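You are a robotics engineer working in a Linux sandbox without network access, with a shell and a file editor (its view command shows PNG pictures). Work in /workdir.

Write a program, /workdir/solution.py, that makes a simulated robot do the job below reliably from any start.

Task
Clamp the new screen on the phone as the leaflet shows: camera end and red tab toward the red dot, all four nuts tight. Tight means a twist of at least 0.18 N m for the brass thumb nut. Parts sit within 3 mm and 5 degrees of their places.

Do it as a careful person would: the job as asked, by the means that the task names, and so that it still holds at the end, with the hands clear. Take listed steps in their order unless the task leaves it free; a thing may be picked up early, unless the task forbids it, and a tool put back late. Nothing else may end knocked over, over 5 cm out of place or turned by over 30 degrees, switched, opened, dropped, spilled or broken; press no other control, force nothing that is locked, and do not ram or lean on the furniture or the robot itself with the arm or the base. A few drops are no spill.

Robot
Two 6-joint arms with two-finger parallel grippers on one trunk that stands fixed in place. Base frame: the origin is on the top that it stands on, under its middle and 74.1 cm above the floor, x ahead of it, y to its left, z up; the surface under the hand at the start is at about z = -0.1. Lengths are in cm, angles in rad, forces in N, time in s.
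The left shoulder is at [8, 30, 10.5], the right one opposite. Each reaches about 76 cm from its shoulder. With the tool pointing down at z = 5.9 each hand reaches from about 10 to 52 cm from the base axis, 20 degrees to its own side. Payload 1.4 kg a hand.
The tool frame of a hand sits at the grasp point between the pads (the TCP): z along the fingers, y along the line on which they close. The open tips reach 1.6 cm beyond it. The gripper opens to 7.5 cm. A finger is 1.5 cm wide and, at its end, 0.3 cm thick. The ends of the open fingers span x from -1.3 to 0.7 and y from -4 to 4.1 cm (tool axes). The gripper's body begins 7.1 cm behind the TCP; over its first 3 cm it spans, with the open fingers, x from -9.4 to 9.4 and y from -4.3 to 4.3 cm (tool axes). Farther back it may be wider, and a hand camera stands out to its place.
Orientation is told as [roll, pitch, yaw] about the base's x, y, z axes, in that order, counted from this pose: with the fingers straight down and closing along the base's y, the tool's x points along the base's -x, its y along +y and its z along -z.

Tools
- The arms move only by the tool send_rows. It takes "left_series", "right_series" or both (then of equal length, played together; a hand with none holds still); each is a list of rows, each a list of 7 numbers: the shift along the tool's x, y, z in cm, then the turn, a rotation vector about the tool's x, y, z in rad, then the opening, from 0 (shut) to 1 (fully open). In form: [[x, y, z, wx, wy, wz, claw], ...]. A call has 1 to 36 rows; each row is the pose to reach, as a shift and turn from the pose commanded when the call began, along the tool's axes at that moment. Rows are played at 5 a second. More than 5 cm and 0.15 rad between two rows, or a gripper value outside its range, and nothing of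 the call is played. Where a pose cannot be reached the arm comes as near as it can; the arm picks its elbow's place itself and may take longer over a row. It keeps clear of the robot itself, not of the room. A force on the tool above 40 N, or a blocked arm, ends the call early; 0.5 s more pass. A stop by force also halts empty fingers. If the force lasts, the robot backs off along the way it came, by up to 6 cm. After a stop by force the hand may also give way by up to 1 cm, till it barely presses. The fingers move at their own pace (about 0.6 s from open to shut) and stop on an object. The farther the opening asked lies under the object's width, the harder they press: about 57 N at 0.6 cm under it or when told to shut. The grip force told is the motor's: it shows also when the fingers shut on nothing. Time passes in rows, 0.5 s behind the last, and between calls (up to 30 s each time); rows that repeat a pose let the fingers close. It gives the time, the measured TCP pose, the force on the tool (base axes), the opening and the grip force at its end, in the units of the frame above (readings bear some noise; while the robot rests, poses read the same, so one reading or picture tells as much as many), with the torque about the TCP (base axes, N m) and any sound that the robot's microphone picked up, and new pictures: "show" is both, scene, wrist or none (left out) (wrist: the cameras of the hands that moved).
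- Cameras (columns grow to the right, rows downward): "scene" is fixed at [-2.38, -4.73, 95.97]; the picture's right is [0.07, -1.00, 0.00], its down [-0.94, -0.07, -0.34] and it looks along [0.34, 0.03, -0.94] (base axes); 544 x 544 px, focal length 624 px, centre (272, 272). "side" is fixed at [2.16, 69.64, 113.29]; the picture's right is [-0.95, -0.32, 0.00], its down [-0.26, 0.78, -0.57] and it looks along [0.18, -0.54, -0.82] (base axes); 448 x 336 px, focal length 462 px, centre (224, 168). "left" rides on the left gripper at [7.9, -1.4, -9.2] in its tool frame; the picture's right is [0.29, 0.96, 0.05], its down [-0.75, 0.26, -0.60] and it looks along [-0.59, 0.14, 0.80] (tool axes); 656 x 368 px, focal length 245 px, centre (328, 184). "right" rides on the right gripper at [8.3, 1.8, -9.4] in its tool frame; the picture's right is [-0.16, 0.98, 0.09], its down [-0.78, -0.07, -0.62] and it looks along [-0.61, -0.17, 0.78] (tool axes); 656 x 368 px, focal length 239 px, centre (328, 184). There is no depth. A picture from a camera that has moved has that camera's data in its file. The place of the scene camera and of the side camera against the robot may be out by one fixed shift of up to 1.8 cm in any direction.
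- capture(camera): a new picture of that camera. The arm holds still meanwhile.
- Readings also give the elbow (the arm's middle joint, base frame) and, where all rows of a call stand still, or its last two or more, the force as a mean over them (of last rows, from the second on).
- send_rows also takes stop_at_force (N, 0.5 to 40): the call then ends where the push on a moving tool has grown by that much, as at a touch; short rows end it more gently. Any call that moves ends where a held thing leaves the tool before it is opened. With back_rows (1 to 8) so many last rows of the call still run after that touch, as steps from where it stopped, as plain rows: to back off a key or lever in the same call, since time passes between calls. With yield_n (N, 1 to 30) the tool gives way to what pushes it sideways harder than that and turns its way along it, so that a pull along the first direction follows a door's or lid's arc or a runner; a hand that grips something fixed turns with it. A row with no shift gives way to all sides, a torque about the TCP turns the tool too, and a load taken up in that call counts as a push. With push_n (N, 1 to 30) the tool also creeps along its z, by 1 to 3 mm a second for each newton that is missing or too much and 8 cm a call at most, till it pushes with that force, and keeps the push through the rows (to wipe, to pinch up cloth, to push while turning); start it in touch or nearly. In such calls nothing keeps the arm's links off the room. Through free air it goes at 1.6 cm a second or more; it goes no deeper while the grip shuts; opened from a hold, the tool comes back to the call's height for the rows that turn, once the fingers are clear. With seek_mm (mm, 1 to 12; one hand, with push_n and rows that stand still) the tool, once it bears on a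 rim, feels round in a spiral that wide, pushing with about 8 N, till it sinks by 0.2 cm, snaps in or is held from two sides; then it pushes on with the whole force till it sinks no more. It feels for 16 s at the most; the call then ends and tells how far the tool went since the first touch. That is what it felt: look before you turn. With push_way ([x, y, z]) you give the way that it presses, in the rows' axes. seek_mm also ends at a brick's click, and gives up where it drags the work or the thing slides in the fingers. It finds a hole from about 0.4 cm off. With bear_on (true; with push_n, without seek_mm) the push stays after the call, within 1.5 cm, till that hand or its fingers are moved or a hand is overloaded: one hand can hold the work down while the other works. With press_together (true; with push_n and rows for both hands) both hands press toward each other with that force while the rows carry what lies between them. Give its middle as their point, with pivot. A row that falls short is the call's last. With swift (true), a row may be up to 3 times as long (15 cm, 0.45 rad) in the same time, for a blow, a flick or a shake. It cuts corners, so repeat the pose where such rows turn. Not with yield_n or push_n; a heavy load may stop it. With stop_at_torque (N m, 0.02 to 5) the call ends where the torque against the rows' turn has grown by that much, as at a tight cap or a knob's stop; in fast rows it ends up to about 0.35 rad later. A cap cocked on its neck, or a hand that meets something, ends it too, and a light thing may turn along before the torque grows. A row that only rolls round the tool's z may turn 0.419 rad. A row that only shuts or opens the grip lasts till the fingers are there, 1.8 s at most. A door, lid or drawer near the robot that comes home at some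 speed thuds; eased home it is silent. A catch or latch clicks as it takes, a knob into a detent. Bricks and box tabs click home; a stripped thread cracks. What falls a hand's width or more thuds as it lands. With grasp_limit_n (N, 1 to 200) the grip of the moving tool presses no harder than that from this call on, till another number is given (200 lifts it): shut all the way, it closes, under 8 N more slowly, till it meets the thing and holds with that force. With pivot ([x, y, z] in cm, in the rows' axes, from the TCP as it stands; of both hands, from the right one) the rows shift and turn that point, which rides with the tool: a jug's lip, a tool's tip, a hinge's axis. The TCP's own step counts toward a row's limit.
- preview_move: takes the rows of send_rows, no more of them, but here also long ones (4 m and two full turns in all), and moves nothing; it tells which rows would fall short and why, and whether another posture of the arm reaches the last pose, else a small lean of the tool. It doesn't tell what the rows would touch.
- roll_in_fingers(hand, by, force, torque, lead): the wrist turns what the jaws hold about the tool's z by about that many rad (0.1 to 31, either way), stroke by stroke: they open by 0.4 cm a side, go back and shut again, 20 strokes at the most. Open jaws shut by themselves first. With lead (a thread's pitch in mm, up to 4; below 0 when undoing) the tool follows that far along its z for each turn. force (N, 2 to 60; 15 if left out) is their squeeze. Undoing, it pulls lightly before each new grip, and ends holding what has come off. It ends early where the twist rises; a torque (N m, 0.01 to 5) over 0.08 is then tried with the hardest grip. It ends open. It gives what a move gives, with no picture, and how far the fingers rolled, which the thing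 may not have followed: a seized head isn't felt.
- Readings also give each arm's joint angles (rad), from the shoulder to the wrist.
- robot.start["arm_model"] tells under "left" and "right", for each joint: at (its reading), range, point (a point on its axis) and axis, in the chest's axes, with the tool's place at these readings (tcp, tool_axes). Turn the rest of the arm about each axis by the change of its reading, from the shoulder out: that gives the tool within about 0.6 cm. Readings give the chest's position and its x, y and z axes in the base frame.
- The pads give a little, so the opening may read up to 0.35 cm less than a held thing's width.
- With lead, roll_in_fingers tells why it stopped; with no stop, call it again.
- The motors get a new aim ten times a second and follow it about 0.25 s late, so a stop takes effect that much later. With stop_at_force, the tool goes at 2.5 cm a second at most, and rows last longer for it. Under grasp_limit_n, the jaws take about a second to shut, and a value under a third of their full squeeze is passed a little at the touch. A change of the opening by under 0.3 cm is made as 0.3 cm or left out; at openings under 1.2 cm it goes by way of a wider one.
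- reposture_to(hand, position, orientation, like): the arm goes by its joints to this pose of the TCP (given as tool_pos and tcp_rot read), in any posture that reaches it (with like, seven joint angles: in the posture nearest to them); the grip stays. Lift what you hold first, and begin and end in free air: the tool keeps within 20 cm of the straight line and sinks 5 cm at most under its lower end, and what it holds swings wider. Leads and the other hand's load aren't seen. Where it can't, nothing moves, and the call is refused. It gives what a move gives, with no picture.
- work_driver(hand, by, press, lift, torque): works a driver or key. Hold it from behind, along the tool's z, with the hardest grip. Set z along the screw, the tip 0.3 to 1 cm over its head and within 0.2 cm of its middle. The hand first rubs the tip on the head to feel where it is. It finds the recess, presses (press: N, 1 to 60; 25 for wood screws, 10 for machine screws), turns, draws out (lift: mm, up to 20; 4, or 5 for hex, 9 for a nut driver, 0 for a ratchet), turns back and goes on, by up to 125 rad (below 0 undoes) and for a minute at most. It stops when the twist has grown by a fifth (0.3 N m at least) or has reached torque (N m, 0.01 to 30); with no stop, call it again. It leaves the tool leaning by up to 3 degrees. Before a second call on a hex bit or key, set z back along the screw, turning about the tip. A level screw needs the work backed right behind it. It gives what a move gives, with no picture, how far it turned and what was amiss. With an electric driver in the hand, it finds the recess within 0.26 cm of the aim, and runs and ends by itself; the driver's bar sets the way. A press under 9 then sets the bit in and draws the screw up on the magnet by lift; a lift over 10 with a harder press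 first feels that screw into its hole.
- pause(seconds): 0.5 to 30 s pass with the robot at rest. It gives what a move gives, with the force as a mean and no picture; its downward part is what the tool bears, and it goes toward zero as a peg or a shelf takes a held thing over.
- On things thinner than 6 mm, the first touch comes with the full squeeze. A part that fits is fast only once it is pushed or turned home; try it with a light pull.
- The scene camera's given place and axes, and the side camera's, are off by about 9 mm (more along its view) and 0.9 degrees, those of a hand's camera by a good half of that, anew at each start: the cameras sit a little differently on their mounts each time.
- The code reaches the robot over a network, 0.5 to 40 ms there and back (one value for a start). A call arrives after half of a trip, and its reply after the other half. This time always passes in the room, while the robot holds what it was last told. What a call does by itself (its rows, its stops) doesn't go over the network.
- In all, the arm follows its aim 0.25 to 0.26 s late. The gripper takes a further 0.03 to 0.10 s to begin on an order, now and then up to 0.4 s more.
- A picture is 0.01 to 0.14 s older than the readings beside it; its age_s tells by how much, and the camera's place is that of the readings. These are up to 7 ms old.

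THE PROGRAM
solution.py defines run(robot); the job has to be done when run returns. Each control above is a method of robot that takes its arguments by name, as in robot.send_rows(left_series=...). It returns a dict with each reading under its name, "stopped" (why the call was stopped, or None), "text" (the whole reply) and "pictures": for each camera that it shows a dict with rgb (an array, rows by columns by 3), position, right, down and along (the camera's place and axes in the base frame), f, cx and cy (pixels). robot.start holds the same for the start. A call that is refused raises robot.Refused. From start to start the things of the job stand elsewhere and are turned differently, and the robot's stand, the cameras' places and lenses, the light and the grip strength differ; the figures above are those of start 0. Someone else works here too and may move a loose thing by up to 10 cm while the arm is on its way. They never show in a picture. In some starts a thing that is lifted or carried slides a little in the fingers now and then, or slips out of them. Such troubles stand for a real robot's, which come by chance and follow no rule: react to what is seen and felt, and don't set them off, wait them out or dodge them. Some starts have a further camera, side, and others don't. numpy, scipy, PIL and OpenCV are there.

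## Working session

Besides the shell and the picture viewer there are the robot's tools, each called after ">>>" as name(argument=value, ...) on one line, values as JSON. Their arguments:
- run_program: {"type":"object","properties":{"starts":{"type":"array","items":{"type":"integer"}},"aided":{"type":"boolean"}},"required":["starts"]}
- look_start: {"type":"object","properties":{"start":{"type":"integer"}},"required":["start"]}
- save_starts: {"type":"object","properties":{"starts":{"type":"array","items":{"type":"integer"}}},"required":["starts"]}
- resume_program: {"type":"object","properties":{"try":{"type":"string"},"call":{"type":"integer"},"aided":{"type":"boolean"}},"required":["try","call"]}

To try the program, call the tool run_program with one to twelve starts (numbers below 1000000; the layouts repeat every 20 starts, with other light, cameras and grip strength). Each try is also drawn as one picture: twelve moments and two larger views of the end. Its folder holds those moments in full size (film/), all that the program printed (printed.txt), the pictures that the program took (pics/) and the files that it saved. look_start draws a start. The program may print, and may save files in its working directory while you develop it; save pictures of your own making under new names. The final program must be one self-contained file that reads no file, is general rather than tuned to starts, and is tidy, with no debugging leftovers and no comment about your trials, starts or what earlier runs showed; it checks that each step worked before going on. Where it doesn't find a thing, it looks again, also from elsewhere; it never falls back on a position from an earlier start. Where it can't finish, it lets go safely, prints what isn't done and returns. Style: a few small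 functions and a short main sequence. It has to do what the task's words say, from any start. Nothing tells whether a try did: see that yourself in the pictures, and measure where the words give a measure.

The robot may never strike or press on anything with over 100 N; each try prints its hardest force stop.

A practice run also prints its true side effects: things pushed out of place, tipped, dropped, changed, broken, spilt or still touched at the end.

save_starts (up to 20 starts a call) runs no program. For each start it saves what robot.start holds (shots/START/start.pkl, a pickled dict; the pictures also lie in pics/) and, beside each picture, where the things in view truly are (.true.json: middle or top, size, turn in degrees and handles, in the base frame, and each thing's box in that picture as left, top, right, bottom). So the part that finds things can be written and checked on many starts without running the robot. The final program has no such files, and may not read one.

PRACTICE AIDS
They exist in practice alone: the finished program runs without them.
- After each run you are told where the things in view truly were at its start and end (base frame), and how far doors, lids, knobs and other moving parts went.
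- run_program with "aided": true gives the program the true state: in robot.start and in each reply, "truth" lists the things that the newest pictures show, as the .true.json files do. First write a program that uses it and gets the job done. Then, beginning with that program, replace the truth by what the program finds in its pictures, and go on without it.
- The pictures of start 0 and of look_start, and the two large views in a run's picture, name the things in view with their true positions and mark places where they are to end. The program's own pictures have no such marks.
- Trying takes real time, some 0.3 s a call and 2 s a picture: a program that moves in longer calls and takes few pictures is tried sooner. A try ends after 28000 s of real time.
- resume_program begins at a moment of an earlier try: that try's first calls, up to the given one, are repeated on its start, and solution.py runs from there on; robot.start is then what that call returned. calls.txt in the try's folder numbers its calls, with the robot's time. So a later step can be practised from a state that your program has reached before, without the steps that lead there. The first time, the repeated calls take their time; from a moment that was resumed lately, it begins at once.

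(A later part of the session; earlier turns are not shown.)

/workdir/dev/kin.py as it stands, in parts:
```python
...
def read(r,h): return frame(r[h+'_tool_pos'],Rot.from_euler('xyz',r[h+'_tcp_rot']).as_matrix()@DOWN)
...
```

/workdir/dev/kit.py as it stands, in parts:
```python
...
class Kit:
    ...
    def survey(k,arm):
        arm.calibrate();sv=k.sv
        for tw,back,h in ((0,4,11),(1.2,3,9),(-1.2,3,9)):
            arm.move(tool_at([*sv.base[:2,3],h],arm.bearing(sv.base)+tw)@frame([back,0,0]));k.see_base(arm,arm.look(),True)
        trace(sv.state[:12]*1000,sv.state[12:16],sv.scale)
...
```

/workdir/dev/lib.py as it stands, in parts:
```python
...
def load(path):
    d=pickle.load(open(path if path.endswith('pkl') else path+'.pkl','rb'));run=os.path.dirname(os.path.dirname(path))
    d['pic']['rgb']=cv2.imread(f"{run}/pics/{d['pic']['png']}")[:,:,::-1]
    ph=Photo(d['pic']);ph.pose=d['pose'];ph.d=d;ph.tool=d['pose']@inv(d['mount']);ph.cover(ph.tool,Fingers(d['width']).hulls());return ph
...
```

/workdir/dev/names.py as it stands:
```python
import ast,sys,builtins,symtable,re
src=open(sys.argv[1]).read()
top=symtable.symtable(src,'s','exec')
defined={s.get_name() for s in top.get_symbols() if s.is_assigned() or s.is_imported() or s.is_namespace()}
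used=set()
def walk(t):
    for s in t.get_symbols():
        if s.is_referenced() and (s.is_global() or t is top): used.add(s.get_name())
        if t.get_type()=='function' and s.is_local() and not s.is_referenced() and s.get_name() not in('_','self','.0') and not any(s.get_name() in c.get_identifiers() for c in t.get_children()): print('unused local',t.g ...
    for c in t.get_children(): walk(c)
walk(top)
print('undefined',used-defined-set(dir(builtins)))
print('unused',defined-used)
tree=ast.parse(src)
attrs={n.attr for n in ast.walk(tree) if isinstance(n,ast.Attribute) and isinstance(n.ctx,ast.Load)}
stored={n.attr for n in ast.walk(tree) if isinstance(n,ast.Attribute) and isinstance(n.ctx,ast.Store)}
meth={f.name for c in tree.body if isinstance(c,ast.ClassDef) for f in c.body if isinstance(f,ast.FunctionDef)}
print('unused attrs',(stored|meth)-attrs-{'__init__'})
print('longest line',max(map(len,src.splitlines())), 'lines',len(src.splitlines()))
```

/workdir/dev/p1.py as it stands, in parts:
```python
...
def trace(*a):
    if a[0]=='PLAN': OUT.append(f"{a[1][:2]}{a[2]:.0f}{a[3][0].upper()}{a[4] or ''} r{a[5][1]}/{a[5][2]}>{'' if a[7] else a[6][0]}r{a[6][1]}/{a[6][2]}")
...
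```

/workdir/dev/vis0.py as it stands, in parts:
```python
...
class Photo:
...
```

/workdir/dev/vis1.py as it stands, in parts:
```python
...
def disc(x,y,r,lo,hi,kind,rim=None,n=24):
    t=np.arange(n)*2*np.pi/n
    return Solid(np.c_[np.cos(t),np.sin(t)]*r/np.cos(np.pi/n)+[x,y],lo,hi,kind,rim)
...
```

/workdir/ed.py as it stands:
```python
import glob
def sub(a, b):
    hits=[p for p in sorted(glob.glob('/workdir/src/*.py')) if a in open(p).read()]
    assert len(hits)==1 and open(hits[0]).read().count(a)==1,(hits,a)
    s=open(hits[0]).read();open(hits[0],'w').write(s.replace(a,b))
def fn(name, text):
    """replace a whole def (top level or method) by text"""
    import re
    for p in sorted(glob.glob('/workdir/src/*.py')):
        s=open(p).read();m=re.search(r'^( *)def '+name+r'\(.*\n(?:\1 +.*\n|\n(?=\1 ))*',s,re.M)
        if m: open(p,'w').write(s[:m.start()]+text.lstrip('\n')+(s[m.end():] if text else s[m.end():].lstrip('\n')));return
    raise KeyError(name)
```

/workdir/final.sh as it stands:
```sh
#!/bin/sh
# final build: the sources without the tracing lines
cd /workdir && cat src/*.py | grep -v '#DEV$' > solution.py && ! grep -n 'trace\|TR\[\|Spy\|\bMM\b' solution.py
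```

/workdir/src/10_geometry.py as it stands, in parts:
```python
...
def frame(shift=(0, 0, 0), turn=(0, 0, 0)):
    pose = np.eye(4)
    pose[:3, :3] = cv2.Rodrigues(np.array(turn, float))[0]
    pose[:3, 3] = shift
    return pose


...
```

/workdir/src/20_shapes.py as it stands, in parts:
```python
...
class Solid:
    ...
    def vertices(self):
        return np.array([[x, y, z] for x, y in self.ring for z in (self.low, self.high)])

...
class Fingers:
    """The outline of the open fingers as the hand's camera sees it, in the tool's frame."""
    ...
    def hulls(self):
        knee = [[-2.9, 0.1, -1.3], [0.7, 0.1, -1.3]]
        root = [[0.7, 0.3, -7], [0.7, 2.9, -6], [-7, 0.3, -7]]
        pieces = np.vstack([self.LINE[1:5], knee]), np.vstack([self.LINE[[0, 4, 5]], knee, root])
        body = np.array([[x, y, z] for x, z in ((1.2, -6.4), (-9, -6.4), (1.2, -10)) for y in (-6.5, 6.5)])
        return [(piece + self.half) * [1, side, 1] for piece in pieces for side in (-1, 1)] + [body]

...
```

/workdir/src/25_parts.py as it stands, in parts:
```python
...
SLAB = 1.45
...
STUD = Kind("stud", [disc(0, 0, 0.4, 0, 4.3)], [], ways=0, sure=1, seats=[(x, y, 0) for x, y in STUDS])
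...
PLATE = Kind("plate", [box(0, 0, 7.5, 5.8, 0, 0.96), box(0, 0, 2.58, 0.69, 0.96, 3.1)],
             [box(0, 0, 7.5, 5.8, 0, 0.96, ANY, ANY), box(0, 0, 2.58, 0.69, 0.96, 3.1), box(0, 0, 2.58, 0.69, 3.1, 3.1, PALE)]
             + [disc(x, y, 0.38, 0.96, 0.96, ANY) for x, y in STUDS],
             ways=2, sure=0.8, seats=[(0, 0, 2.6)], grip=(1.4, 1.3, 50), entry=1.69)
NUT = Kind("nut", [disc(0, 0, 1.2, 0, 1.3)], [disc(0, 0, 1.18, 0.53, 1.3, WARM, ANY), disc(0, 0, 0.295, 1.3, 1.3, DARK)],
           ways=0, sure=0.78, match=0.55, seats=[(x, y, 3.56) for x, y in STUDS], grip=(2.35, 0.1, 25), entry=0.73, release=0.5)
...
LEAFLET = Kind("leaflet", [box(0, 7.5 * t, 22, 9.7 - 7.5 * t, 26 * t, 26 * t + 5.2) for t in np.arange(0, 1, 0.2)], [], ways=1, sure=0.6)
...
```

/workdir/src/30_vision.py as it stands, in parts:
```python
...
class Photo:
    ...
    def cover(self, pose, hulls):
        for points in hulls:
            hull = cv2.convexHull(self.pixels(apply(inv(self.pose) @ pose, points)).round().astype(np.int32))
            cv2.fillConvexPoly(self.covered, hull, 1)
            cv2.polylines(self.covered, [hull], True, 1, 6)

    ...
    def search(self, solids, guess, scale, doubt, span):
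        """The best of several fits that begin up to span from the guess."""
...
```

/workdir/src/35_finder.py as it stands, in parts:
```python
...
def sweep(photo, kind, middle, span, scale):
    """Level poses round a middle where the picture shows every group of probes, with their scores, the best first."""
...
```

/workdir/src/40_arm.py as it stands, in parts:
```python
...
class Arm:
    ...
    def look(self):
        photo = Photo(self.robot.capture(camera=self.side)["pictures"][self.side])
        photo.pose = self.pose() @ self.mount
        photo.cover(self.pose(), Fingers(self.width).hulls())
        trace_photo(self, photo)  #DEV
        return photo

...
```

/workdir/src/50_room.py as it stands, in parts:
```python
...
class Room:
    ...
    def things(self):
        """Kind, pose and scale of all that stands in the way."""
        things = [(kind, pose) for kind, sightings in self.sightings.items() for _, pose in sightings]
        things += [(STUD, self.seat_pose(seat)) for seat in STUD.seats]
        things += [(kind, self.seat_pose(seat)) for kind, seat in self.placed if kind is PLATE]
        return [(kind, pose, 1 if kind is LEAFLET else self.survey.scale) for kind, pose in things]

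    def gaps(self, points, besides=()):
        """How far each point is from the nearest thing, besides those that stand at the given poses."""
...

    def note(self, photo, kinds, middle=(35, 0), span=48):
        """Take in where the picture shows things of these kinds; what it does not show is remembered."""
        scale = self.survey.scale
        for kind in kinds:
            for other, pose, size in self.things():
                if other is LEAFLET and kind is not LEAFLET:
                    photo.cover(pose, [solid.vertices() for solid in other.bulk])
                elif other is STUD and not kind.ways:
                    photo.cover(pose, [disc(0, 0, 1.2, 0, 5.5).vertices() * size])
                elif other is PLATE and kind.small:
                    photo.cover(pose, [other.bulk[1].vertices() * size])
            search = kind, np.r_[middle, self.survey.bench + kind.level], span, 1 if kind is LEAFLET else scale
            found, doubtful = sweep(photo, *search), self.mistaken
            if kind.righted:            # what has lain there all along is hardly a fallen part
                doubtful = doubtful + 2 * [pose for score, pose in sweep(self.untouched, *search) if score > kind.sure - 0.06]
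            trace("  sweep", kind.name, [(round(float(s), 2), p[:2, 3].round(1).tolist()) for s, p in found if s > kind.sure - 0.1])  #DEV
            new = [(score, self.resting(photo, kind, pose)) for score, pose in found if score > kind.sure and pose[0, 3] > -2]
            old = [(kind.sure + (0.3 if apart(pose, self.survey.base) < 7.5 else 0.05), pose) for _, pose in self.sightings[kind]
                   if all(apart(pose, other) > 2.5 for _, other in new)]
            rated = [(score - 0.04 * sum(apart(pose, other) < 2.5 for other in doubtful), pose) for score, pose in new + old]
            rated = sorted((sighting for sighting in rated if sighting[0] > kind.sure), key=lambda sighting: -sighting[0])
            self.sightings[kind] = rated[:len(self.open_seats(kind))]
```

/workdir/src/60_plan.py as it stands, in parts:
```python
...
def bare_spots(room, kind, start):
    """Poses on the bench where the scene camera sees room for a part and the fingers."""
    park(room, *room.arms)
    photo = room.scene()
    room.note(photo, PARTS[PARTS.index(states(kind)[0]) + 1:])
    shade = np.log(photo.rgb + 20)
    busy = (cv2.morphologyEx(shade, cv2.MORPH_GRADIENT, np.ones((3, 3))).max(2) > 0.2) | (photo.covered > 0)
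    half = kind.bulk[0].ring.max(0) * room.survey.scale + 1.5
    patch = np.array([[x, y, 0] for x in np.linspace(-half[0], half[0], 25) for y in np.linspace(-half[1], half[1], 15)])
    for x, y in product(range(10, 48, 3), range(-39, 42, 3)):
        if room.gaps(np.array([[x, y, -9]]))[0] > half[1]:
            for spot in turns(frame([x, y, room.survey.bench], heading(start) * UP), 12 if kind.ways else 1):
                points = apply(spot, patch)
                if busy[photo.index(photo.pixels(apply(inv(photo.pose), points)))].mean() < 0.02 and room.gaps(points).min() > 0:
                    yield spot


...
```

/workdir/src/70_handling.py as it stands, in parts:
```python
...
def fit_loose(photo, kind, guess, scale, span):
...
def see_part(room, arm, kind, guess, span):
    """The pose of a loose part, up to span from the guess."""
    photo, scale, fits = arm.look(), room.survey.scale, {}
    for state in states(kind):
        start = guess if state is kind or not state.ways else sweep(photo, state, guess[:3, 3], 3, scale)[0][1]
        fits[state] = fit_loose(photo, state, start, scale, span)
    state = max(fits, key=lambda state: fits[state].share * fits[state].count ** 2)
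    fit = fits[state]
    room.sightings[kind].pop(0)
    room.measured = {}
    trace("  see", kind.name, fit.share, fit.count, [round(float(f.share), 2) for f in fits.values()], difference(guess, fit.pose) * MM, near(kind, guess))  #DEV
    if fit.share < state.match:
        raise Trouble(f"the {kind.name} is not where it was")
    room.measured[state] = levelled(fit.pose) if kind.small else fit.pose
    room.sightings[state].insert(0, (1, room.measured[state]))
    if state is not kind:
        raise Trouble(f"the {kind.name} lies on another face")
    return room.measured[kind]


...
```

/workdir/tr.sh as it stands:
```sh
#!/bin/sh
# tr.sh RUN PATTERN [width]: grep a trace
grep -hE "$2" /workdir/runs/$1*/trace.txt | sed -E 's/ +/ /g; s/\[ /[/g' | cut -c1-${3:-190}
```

```bash
cd /workdir && cp -r src old/src_039 && ./tr.sh 039_start97 'PLAN nut|see nut|TROUBLE|sweep nut' 230 | tail -32; echo; ./tr.sh 039_start70 'PLAN nut|TROUBLE|THREAD|out of reach|SEATED nut' 200 | tail -22; echo; cat runs/039*/trace.txt | grep LIE | cut -d' ' -f3- | tr '\n' ';' | sed -E 's/ +/ /g'
```

```text
[361 375s] sweep nut [(1.0, [33.6, -19.8]), (1.0, [43.2, -23.6]), (1.0, [27.4, -23.7]), (1.0, [48.9, -28.2])]
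[361 375s] PLAN nut 1.023 right 0 ([33.6, -19.8], 29, 0.0) ([13.7, -8.6], 23, 1.8) (-5.029, -4.623, 3.56)
[363 380s] see nut 0.833 62 [0.83, 0.43, 0.44] [-27.71 -14.47 0.57 -2.8 -2.5 -0. ] [([32.0, -20.3, -0.2], 110.0, 0)]
[365 382s] see nut 0.944 68 [0.94, 0.4, 0.5] [-0.12 -0.15 -0.97 -1.34 1.37 -0. ] [([32.0, -20.3, -0.2], 110.0, 0)]
[394 420s] sweep nut [(1.0, [43.2, -23.6]), (1.0, [27.4, -23.7]), (1.0, [48.9, -28.2])]
[394 420s] PLAN nut 1.246 right 0 ([43.2, -23.6], 38, -0.2) ([23.8, -6.8], 29, 1.8) (5.029, -4.623, 3.56)
[396 425s] see nut 0.831 62 [0.83, 0.41, 0.24] [-22.73 -30.75 0.05 -1.93 -2.43 0. ] [([41.7, -24.2, -0.2], -100.0, 0)]
[398 428s] see nut 0.884 65 [0.88, 0.42, 0.47] [0.57 0.77 -1.45 -1.1 1.99 0. ] [([41.7, -24.2, -0.2], -100.0, 0)]
[427 465s] sweep nut [(1.0, [48.9, -28.2])]
[427 465s] PLAN nut 1.463 right 0 ([48.9, -28.2], 43, -0.0) ([22.0, 2.5], 36, 1.8) (5.029, 4.623, 3.56)
[429 470s] see nut 0.472 42 [0.22, 0.47, 0.17] [-26.42 -31.73 0.11 1.56 2.87 -839.52] [([47.3, -28.9, -0.2], -77.0, 0)]
[429 470s] TROUBLE the nut is not where it was 
[431 473s] sweep nut [(1.0, [27.4, -23.7]), (1.0, [48.9, -28.2])]
[431 473s] PLAN nut 1.192 right 0 ([27.4, -23.7], 22, 0.1) ([22.0, 2.5], 36, 1.8) (5.029, 4.623, 3.56)
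[433 476s] see nut 0.82 61 [0.82, 0.44, 0.46] [-27.65 -9.75 0.36 -1.88 -4.99 0. ] [([25.7, -24.2, -0.2], 142.0, 0)]
[435 479s] see nut 0.942 67 [0.94, 0.41, 0.5] [-1.02 -1.3 -0.27 0.19 5.03 -0. ] [([25.7, -24.2, -0.2], 142.0, 0)]
[464 516s] sweep nut [(1.0, [48.9, -28.2])]
[464 516s] PLAN nut 12.968 right 0 ([48.9, -28.2], 43, 0.3) ([12.0, 0.5], 31, 0.6) (-5.029, 4.623, 3.56)
[466 521s] see nut 0.43 40 [0.13, 0.43, 0.25] [-37.5 -18.94 -0.46 1.22 1. -1748.23] [([47.3, -28.9, -0.2], -77.0, 0)]
[466 521s] TROUBLE the nut is not where it was 
[468 525s] sweep nut [(1.0, [48.9, -28.2])]
[468 525s] PLAN nut 13.002 right 0 ([48.9, -28.2], 43, -0.4) ([12.0, 0.5], 31, 0.6) (-5.029, 4.623, 3.56)
[470 528s] see nut 0.433 38 [0.18, 0.43, 0.36] [-12.42 -40.47 -2.27 -0.02 -1.36 -750.05] [([47.3, -28.9, -0.2], -77.0, 0)]
[470 528s] TROUBLE the nut is not where it was 
[472 532s] sweep nut [(1.0, [48.9, -28.2])]
[472 532s] PLAN nut 13.215 right 0 ([48.9, -28.2], 43, 0.7) ([12.0, 0.5], 31, 0.6) (-5.029, 4.623, 3.56)
[474 536s] see nut 0.367 34 [0.25, 0.37, 0.21] [-43.03 -2.25 -0.21 1.73 0.84 -1624.63] [([47.3, -28.9, -0.2], -77.0, 0)]
[474 536s] TROUBLE the nut is not where it was 
[476 539s] sweep nut [(1.0, [48.9, -28.2])]
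[476 539s] PLAN nut 13.266 right 0 ([48.9, -28.2], 43, -0.8) ([12.0, 0.5], 31, 0.6) (-5.029, 4.623, 3.56)
[478 543s] see nut 0.833 63 [0.83, 0.4, 0.32] [5.1 -41.17 0.6 -3.08 -2.53 -0. ] [([47.3, -28.9, -0.2], -77.0, 0)]
[480 545s] see nut 0.893 66 [0.89, 0.41, 0.46] [1.27 -1.75 -2.36 -4.43 2.46 0. ] [([47.3, -28.9, -0.2], -77.0, 0)]

[595 608s] PLAN nut 1.638 right 0 ([6.5, -9.0], 21, -0.8) ([20.8, 1.5], 35, 1.8) (-5.029, -4.623, 3.56)
[625 653s] THREAD -1.771 -0.565 2.42
[628 655s] SEATED nut 0.825 60 [-0.2 0.16 5.91] 0.003 [([21.5, 1.7, 6.5], -167.0, 0)]
[629 655s] PLAN nut 1.447 left 0 ([37.3, 2.3], 42, -0.1) ([30.3, -0.8], 39, 1.8) (-5.029, 4.623, 3.56)
[659 701s] THREAD 0.37 5.628 2.54
[661 710s] TROUBLE the nut does not go in 
[675 736s] PLAN nut 1.428 left 0 ([37.3, 3.0], 41, -0.1) ([18.0, -8.6], 40, 1.8) (5.029, -4.623, 3.56)
[704 776s] THREAD -0.757 -0.505 2.42
[707 778s] SEATED nut 0.84 63 [-1.74 -0.34 6.07] 0.014 [([19.0, -8.6, 6.5], -117.0, 0)]
[729 788s] PLAN nut 6.897 right 0 ([17.9, -36.7], 14, -0.7) ([10.0, -9.0], 21, -0.2) None
[793 826s] PLAN nut 1.945 left 0 ([10.0, -9.1], 39, -0.1) ([30.1, -0.9], 39, 1.2) (-5.029, 4.623, 3.56)
[803 846s] mv l [10.4 -9.19 1.83] lag [0 0 0 0 0 0] F [-0.2, 0.4, 2.4] w 4.29 0.1 [('left hand out of reach, approached as far as the arm can', "row 1 (row 1: the arm would meet the robot's body; shor
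[803 846s] TROUBLE the left arm was stopped (out of reach) 
[841 858s] PLAN nut 2.794 left 0 ([10.3, -9.2], 39, -0.5) ([30.1, -0.9], 39, 1.2) (-5.029, 4.623, 3.56)
[851 874s] mv l [10.28 -8.97 1.82] lag [0 0 0 0 0 0] F [-0.1, -2.5, 6.7] w 4.29 0.1 [('left hand out of reach, approached as far as the arm can', "row 1 (row 1: the arm would meet the robot's body; sh
[851 874s] TROUBLE the left arm was stopped (out of reach) 
[889 885s] PLAN nut 4.946 left 0 ([10.3, -9.0], 39, -0.1) ([30.1, -0.9], 39, 1.2) (-5.029, 4.623, 3.56)
[898 901s] mv l [10.24 -9.19 1.83] lag [0 0 0 0 0 0] F [-0.4, 1.6, 2.2] w 4.29 0.2 [('left hand out of reach, approached as far as the arm can', "row 1 (row 1: the arm would meet the robot's body; sho
[898 901s] TROUBLE the left arm was stopped (out of reach) 
[936 912s] PLAN nut 5.453 left 0 ([10.2, -9.2], 39, 0.3) ([30.1, -0.9], 39, 1.2) (-5.029, 4.623, 3.56)
[967 956s] THREAD -0.236 -0.597 2.42
[970 958s] SEATED nut 0.904 64 [-0.96 0.36 7.65] 0.003 [([31.0, -0.6, 6.5], 38.0, 0)]

 LIE phone -1.517 0.012; LIE screen -0.844 0.026; LIE phone -1.475 0.014; LIE screen -0.801 0.016; LIE phone -1.441 0.01; LIE screen -0.76 0.018; LIE phone -1.516 0.039; LIE screen -0.78 0.069; LIE phone -1.287 0.015; LIE screen -0.649 0.063; LIE phone -1.348 0.022; LIE screen -0.766 0.015; LIE phone -1.421 0.016; LIE screen -0.643 0.045; LIE phone -1.483 0.024; LIE screen -0.824 0.027; LIE phone -1.476 0.019; LIE screen -0.868 0.013; LIE phone -1.393 0.027; LIE screen -0.757 0.018; LIE phone -1.393 0.016; LIE screen -0.798 0.049; LIE phone -0.668 0.724; LIE phone -1.413 0.014; LIE screen -0.678 0.04;
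```

```bash
cd /workdir && ./tr.sh 039_start81 'PLAN p|see p|TROUBLE|sweep p[ha]|held|down' 230 | head -40; cat dev/lags.py | head -20
```

```text
[21 39s] sweep phone []
[21 39s] sweep pad []
[23 47s] sweep phone [(0.95, [27.6, 29.2])]
[23 47s] sweep pad [(1.0, [43.0, 33.3])]
[24 47s] sweep pad [(1.0, [43.0, 33.3])]
[24 47s] PLAN phone 16.629 left 0 ([27.6, 29.2], 22, 0.3) ([19.0, -12.0], 44, 1.1) None
[26 55s] see phone 0.993 374 [0.99] [4.2 5.94 7.77 -4.88 -4.81 -5.32] [([27.2, 28.8, 1.3], -167.0, 0)]
[28 57s] see phone 0.993 374 [0.99] [-0.58 0.21 0.29 0.57 2.62 -0.07] [([27.2, 28.8, 1.3], -167.0, 0)]
[29 59s] down [-0.8 0.69 0.5 -0.76 -0.21 -0.25]
[32 62s] held 0.979 354 [-0.13 -0.1 -0.06 0.46 -0.74 10.21] 5.897 [([27.0, 28.8, 4.3], -166.0, 0)]
[41 74s] sweep phone []
[41 74s] sweep pad [(1.0, [43.0, 33.3])]
[41 74s] PLAN phone 5.111 right 0.2 ([19.0, -12.0], 22, -1.2) ([31.6, 12.2], 49, 0.8) (0, 0, 0.6)
[44 86s] see phone 0.183 71 [0.18] [-12.12 5.7 6.54 -35.4 194.79 34.35] [([12.0, -10.7, -0.2], 164.0, 0)]
[44 86s] TROUBLE the phone is not where it was 
[46 90s] sweep phone [(0.91, [12.2, -11.0])]
[46 90s] sweep pad [(1.0, [43.0, 33.3])]
[151 90s] PLAN phone 5.618 right 0.2 ([12.2, -11.0], 20, -1.5) ([31.6, 12.2], 49, 0.8) (0, 0, 0.6)
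[153 101s] see phone 0.99 331 [0.99] [10.12 -4.46 -2.4 11.77 -7.97 14.44] [([12.0, -10.7, -0.2], 164.0, 0)]
[155 102s] see phone 0.993 374 [0.99] [-0.52 -1.22 -0.07 2.64 1. -0.57] [([12.0, -10.7, -0.2], 164.0, 0)]
[156 104s] down [-0.41 -0.57 -0.34 2.87 3.3 0.65]
[159 108s] held 0.993 353 [-0.04 -0.21 -0.21 -1.56 0.57 -1.09] 5.897 [([11.5, -10.9, 2.5], 164.0, 1)]
[161 113s] held 0.971 348 [0.04 0.02 0.02 -0.28 -0.52 0.15] 5.897 [([30.9, 12.2, 4.3], -77.0, 2)]
[164 116s] held 0.982 349 [-0.13 -0.14 0.68 -27.46 5.47 -4.74] 5.867 [([31.0, 12.2, 3.3], -77.0, 3)]
[173 124s] held 0.887 336 [0. 0. 0.12 -0.66 -1.9 -1.04] 5.868 [([31.4, 12.2, 1.9], -77.0, 0)]
[177 127s] sweep pad [(0.73, [42.9, 33.6])]
[209 134s] sweep pad [(1.0, [42.9, 33.3])]
[214 144s] down [-0.93 0.7 -0.04 -1.54 -7.67 0.44]
[217 148s] held 0.953 112 [-0.07 0.15 -0.08 1.35 3.76 -1.4 ] 5.871 [([22.7, 36.9, 4.1], 167.0, 0)]
[226 163s] sweep pad [(1.0, [42.9, 33.3])]
[328 180s] down [-0.38 1.51 0.76 -5.84 -4.78 -0.47]
[331 183s] held 0.974 106 [-0.71 -0.14 -0.24 0.07 1.38 -1.4 ] 5.832 [([15.8, -8.9, 2.0], 20.0, 1)]
[333 188s] held 0.92 103 [-0.12 0.01 0.03 -5.45 -1.89 -0.25] 5.832 [([31.2, 12.1, 4.5], -77.0, 1)]
[336 190s] held 0.946 104 [-0.05 -0.01 0.1 -0.52 -0.02 0.49] 5.836 [([31.6, 11.9, 3.9], -78.0, 2)]
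[346 200s] held 0.891 99 [0.07 -0.01 0.19 -0.96 8.64 1. ] 5.837 [([31.3, 12.2, 2.3], -77.0, 0)]
[350 203s] sweep pad [(0.71, [43.3, 33.7])]
[350 203s] PLAN pad 2.932 left 0 ([42.9, 33.3], 37, -1.7) ([31.7, 12.1], 31, -0.7) (0, 0, 1.55)
[352 208s] see pad 0.952 122 [0.95] [-1.78 9.39 -3.37 -0.83 6.09 10.79] [([43.4, 33.6, -0.1], -95.0, 0)]
[354 210s] see pad 0.978 126 [0.98] [-0.43 0.05 0.36 2.2 -1.09 2.02] [([43.4, 33.6, -0.1], -95.0, 0)]
[355 212s] down [1.19 0.23 -0.27 -2.47 1.53 -1.11]
exec(open('/workdir/dev/lib.py').read())
for run in sorted(glob.glob('runs/03[15]*')):
    M=moves(run[5:])
    big=[(m[0],m[1][0],((m[2]-m[3])*1000).round().astype(int).tolist(),round(norm(m[4]))) for m in M if abs(m[2]-m[3]).max()>0.085]
    print(run[5:],len(big),'maxF',round(max(norm(m[4]) for m in M)),sorted(big,key=lambda b:-b[3])[:2])
```

```bash
cd /workdir && cat > dev/seeoff.py <<'E'
import glob,re,numpy as np,sys
np.set_printoptions(precision=1,suppress=True,linewidth=220)
for d in sorted(sum((glob.glob(f'runs/{r}_*') for r in sys.argv[1:]),[])):
    t=[re.sub(' +',' ',l).replace('[ ','[') for l in open(d+'/trace.txt')];out=[];p=None
    for i,l in enumerate(t):
        m=re.search(r'PLAN (sleeve|nut) \S+ (\w+) \S+ \(\[(\S+), (\S+)\]',l)
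        if m: p=np.array([float(m[3]),float(m[4])]);s=m[2][0]
        if ' down ' in l and p is not None:
            q=np.array(re.search(r'mv . \[([^\]]*)',t[i-1])[1].split(),float)[:2];out.append(f"{s}{np.linalg.norm(q-p):.1f}"+(str(p.round())+str(q-p) if d.endswith('97') else ''));p=None
    print(d[5:],*out)
    if d.endswith('97'): print([l for l in t if '] survey [' in l or '] scale' in l])
E
python3 dev/seeoff.py 035 039
```

```text
035_start61 l0.1 l0.4 r0.2 r0.3 r1.2 l0.4 r1.3 l1.0 l0.7
035_start66 r1.1 r0.3 r0.1 r0.8 l0.2 l0.7 r0.3 r0.3 r0.2 l0.3
035_start69 l0.3 l0.4 r0.9 l0.4 r0.4 l0.9 l0.7 l0.4
035_start70 r0.4 r1.0 r0.8 r0.5 r0.1 r0.2 r0.3 l0.1 r1.0 r1.0 r0.8 r0.2
035_start73 r1.0 r1.0 r1.2 r1.3 r1.0 r0.5 r1.1 r1.0
035_start74 r1.1 r1.0 r0.2 r0.6 r0.2 r0.1 r0.1 l0.8 r0.3 r0.5
035_start75 r0.9 r0.4 l0.4 l0.3 r0.7 r0.4 r1.0 r0.4
035_start78 r0.5 l0.4 l0.7 r0.7 r0.5 l0.6 r0.6 l0.7 l0.3
035_start79 r0.9 r0.3 l0.3 l0.2 l0.1 r0.9 r0.1 l0.6
035_start82 r1.5 l1.0 r1.4 l1.0 r1.4 r1.2 r1.7 l0.9 l1.3 r1.5 l0.2
035_start83 r0.1 l0.2 r0.2 r0.1 r0.3 l0.1 l0.2 r0.3 l0.3
035_start88 r0.5 r0.7 r0.8 r1.3 r1.2 r1.5 r1.9 r1.7 r0.1
039_start69 r0.7 l0.4 l0.6 l0.3 r0.4 l0.7 l0.7 l0.9 l0.2
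039_start70 r0.6 r0.4 r0.2 r0.6 r0.5 r0.3 r0.1 l0.3 l0.3 r0.9 l0.1
039_start81 r0.7 l0.4 l0.3 r0.8 r1.1 r1.0 r2.0 l0.3 l1.0 l1.0
039_start83 r0.3 r0.4 r0.3 l0.3 r0.2 l0.4 r0.2 l0.2
039_start84 r0.6 r0.5 l0.4 l0.6 r0.9 r1.1 l0.6 l0.5
039_start85 l1.0 r1.0 r1.5 l1.3 r1.2 l0.9 r0.3 r1.4 r1.5 r0.6
039_start87 r0.2 l1.2 l0.6 r0.3 r0.1 r0.2 r0.4 r0.5
039_start90 r0.7 r0.3 r0.7 r0.6 r0.1 r0.4 r0.6 l0.6 r0.4 r0.9
039_start91 r0.5 r0.4 r0.5 r0.8 r0.4 r0.5 r0.3 r0.2
039_start92 l0.3 r0.3 r0.2 l0.4 r0.3 r0.3 r0.1 r0.3 r0.3 r0.3
039_start96 r0.2 r0.2 l0.8 l0.3 r0.3 r0.6 r0.7 l0.4 l0.2
039_start97 r2.6[ 27. -33.][-2.2 -1.4] r2.3[ 37. -15.][-1.2 -2. ] r2.2[ 15. -21.][-2. -1.] r0.1[ 19. -20.][0.1 0.1] r3.0[ 34. -20.][-1.8 -2.4] r3.8[ 43. -24.][-2.2 -3. ] r3.1[ 27. -24.][-2.3 -2.1] r4.4[ 49. -28.][-2.6 -3.5]
['[5 6s] scale 1.018 [16.25 -1.75 1. ]\n', '[20 39s] survey [25.6 -25.73 18.56 -89.06 3.7 19.12 -0.14 15.86 -21.61 39.24 26.57 -50.3 ] [18.71 -1.73 1.07 0.21] 1.022 [2.45 0.08 0.49] [([17.2, -2.1, 2.1], 14.0, 0)]\n']
```

```bash
cd /workdir && cat > /tmp/e.py <<'E'
from ed import *
sub('''    def note(self, photo, kinds, middle=(35, 0), span=48):
        """Take in where the picture shows things of these kinds; what it does not show is remembered."""
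        scale = self.survey.scale
        for kind in kinds:
            for other, pose, size in self.things():
                if other is LEAFLET and kind is not LEAFLET:
                    photo.cover(pose, [solid.vertices() for solid in other.bulk])
                elif other is STUD and not kind.ways:
                    photo.cover(pose, [disc(0, 0, 1.2, 0, 5.5).vertices() * size])
                elif other is PLATE and kind.small:
                    photo.cover(pose, [other.bulk[1].vertices() * size])
            search = kind, np.r_[middle, self.survey.bench + kind.level], span, 1 if kind is LEAFLET else scale
            found, doubtful = sweep(photo, *search), self.mistaken
            if kind.righted:            # what has lain there all along is hardly a fallen part
                doubtful = doubtful + 2 * [pose for score, pose in sweep(self.untouched, *search) if score > kind.sure - 0.06]
''','''    def sight(self, photo, kind, middle, span):
        """Sweep a picture for things of a kind, leaving out what only looks like them or is already in its seat."""
        for other, pose, scale in self.things():
            if other is LEAFLET and kind is not LEAFLET:
                photo.cover(pose, [solid.vertices() for solid in other.bulk])
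            elif other is STUD and not kind.ways:
                photo.cover(pose, [disc(0, 0, 1.2, 0, 5.5).vertices() * scale])
            elif other is PLATE and kind.small:
                photo.cover(pose, [other.bulk[1].vertices() * scale])
        return sweep(photo, kind, np.r_[middle, self.survey.bench + kind.level], span, 1 if kind is LEAFLET else self.survey.scale)

    def note(self, photo, kinds, middle=(35, 0), span=48):
        """Take in where the picture shows things of these kinds; what it does not show is remembered."""
        for kind in kinds:
            found, doubtful = self.sight(photo, kind, middle, span), self.mistaken
            if kind.righted:            # what has lain there all along is hardly a fallen part
                before = self.sight(self.untouched, kind, middle, span)
                doubtful = doubtful + 2 * [pose for score, pose in before if score > kind.sure - 0.06]
''')
sub('''    photo, scale, fits = arm.look(), room.survey.scale, {}
''','''    photo, scale, fits = arm.look(), room.survey.scale, {}
    if not kind.ways and fit_loose(photo, kind, guess, scale, span).share < kind.match:
        score, pose = room.sight(photo, kind, guess[:2, 3], 2 * span)[0]
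        guess = frame((pose - guess)[:3, 3]) @ guess if score > kind.sure else guess
''')
sub("""        if room.gaps(np.array([[x, y, -9]]))[0] > half[1]:""","""        if np.hypot(x, y) > 16 and room.gaps(np.array([[x, y, -9]]))[0] > half[1]:""")
E
PYTHONPATH=. python3 /tmp/e.py && cat dev/lib.py && cat > /tmp/t.py <<'E'
exec(open('/workdir/dev/lib.py').read())
for n in (429,466,470,474):
    d=pickle.load(open(f'runs/039_start97/dbg/{n:04d}_r.pkl','rb'))
    pic=dict(d['pic'],rgb=cv2.imread('runs/039_start97/pics/'+d['pic']['png'])[:,:,::-1])
    p=Photo(pic);p.pose=d['pose'];p.cover(d['pose']@inv(d['mount']),Fingers(d['width']).hulls())
    st=d['state'];g=frame([48.9,-28.2,st[14]-SLAB*st[16]])
    s,q=sweep(p,NUT,g[:3,3],5,st[16])[0]
    f=fit_loose(p,NUT,q,st[16],2.5)
    print(n,s,q[:3,3],f.share,f.pose[:3,3])
E
python3 /tmp/t.py
```

```text
import pickle,sys,glob,json,os,re
for f in sorted(glob.glob('/workdir/src/*.py')): exec(compile(open(f).read(),f,'exec'))
sys.path.append('/workdir');from mont import mont
np.set_printoptions(precision=3,suppress=True,linewidth=190)
def trace(*a): pass
def trace_fit(photo,at,met): photo.marks=getattr(photo,'marks',[])+[(at,met)]
def load(path):
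    d=pickle.load(open(path if path.endswith('pkl') else path+'.pkl','rb'));run=os.path.dirname(os.path.dirname(path))
    d['pic']['rgb']=cv2.imread(f"{run}/pics/{d['pic']['png']}")[:,:,::-1]
    ph=Photo(d['pic']);ph.pose=d['pose'];ph.d=d;ph.tool=d['pose']@inv(d['mount']);ph.cover(ph.tool,Fingers(d['width']).hulls());return ph
def draw(ph,z=2,last=None):
    im=cv2.resize(np.clip(ph.rgb[:,:,::-1],0,255).astype(np.uint8),None,fx=z,fy=z,interpolation=cv2.INTER_CUBIC)
    for at,met in getattr(ph,'marks',[])[last:]:
        for p,g in zip(at,met): cv2.circle(im,tuple((np.clip((p+.5)*z-.5,-99,4000)*4).round().astype(int).tolist()),4,(255,0,255) if g else (0,255,255),-1,cv2.LINE_AA,2)
    return im
def rect(ph,P,hx,hy,res,sc=1):
    x,y=np.meshgrid(np.arange(-hx,hx,res),-np.arange(-hy,hy,res))
    uv=ph.pixels(apply(inv(ph.pose)@P,np.stack([x,y,0*x],-1)*sc)).astype(np.float32)
    return np.clip(cv2.remap(ph.rgb,uv,None,cv2.INTER_CUBIC)[:,:,::-1],0,255).astype(np.uint8)
def moves(run):
    out=[];f=open(f'/workdir/runs/{run}/moves.pkl','rb')
    while 1:
        try: out.append(pickle.load(f))
        except EOFError: return out
def truth(i):
    out={}
    for c in ('scene','side','left','right'):
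        T=json.load(open(f'/workdir/shots/{i}/pics/000_{c}.true.json'));T=T if isinstance(T,list) else T.get('things',T)
        for t in T:
            L=out.setdefault(t['name'].split()[-1] if 'leaflet' not in t['name'] or 'press' in t['name'] else 'other',[])
            if not any(t['centre']==u['centre'] for u in L): t['cam']=c;t['pose']=frame(t['centre'][:2]+[t['foot_top_z'][0]],np.radians(t['yaw'])*UP);L.append(t)
    return out
def start(i): return pickle.load(open(f'/workdir/shots/{i}/start.pkl','rb'))
def loads(path):
    d=pickle.load(open(path+'.pkl','rb'));run=os.path.dirname(os.path.dirname(path))
    d['pic']['rgb']=cv2.imread(f"{run}/pics/{d['pic']['png']}")[:,:,::-1]
    ph=Photo(d['pic']);ph.pose=d['pose'];ph.d=d;ph.covered=np.unpackbits(d['covered'])[:544*544].reshape(544,544).copy();return ph
def outlined(ph,z=1):
    im=draw(ph,z);c=cv2.findContours(cv2.resize(ph.covered,None,fx=z,fy=z,interpolation=0),cv2.RETR_LIST,cv2.CHAIN_APPROX_SIMPLE)[0];cv2.drawContours(im,c,-1,(0,0,255),1);return im
429 1.0 [ 46.378 -31.46   -0.577] 0.8445070071124563 [ 46.367 -31.457  -0.458]
466 1.0 [ 46.257 -31.703  -0.588] 0.940890097500678 [ 46.32  -31.752  -0.629]
470 1.0 [ 46.257 -31.458  -0.588] 0.8664463092933513 [ 46.268 -31.524  -0.614]
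474 1.0 [ 46.257 -31.703  -0.588] 0.9033390499334544 [ 46.333 -31.666  -0.565]
```

```bash
cd /workdir && ./final.sh && python3 dev/names.py solution.py | tail -4 && cp -r src old/src_040
```

```text
undefined set()
unused {'run'}
unused attrs set()
longest line 138 lines 1432
```

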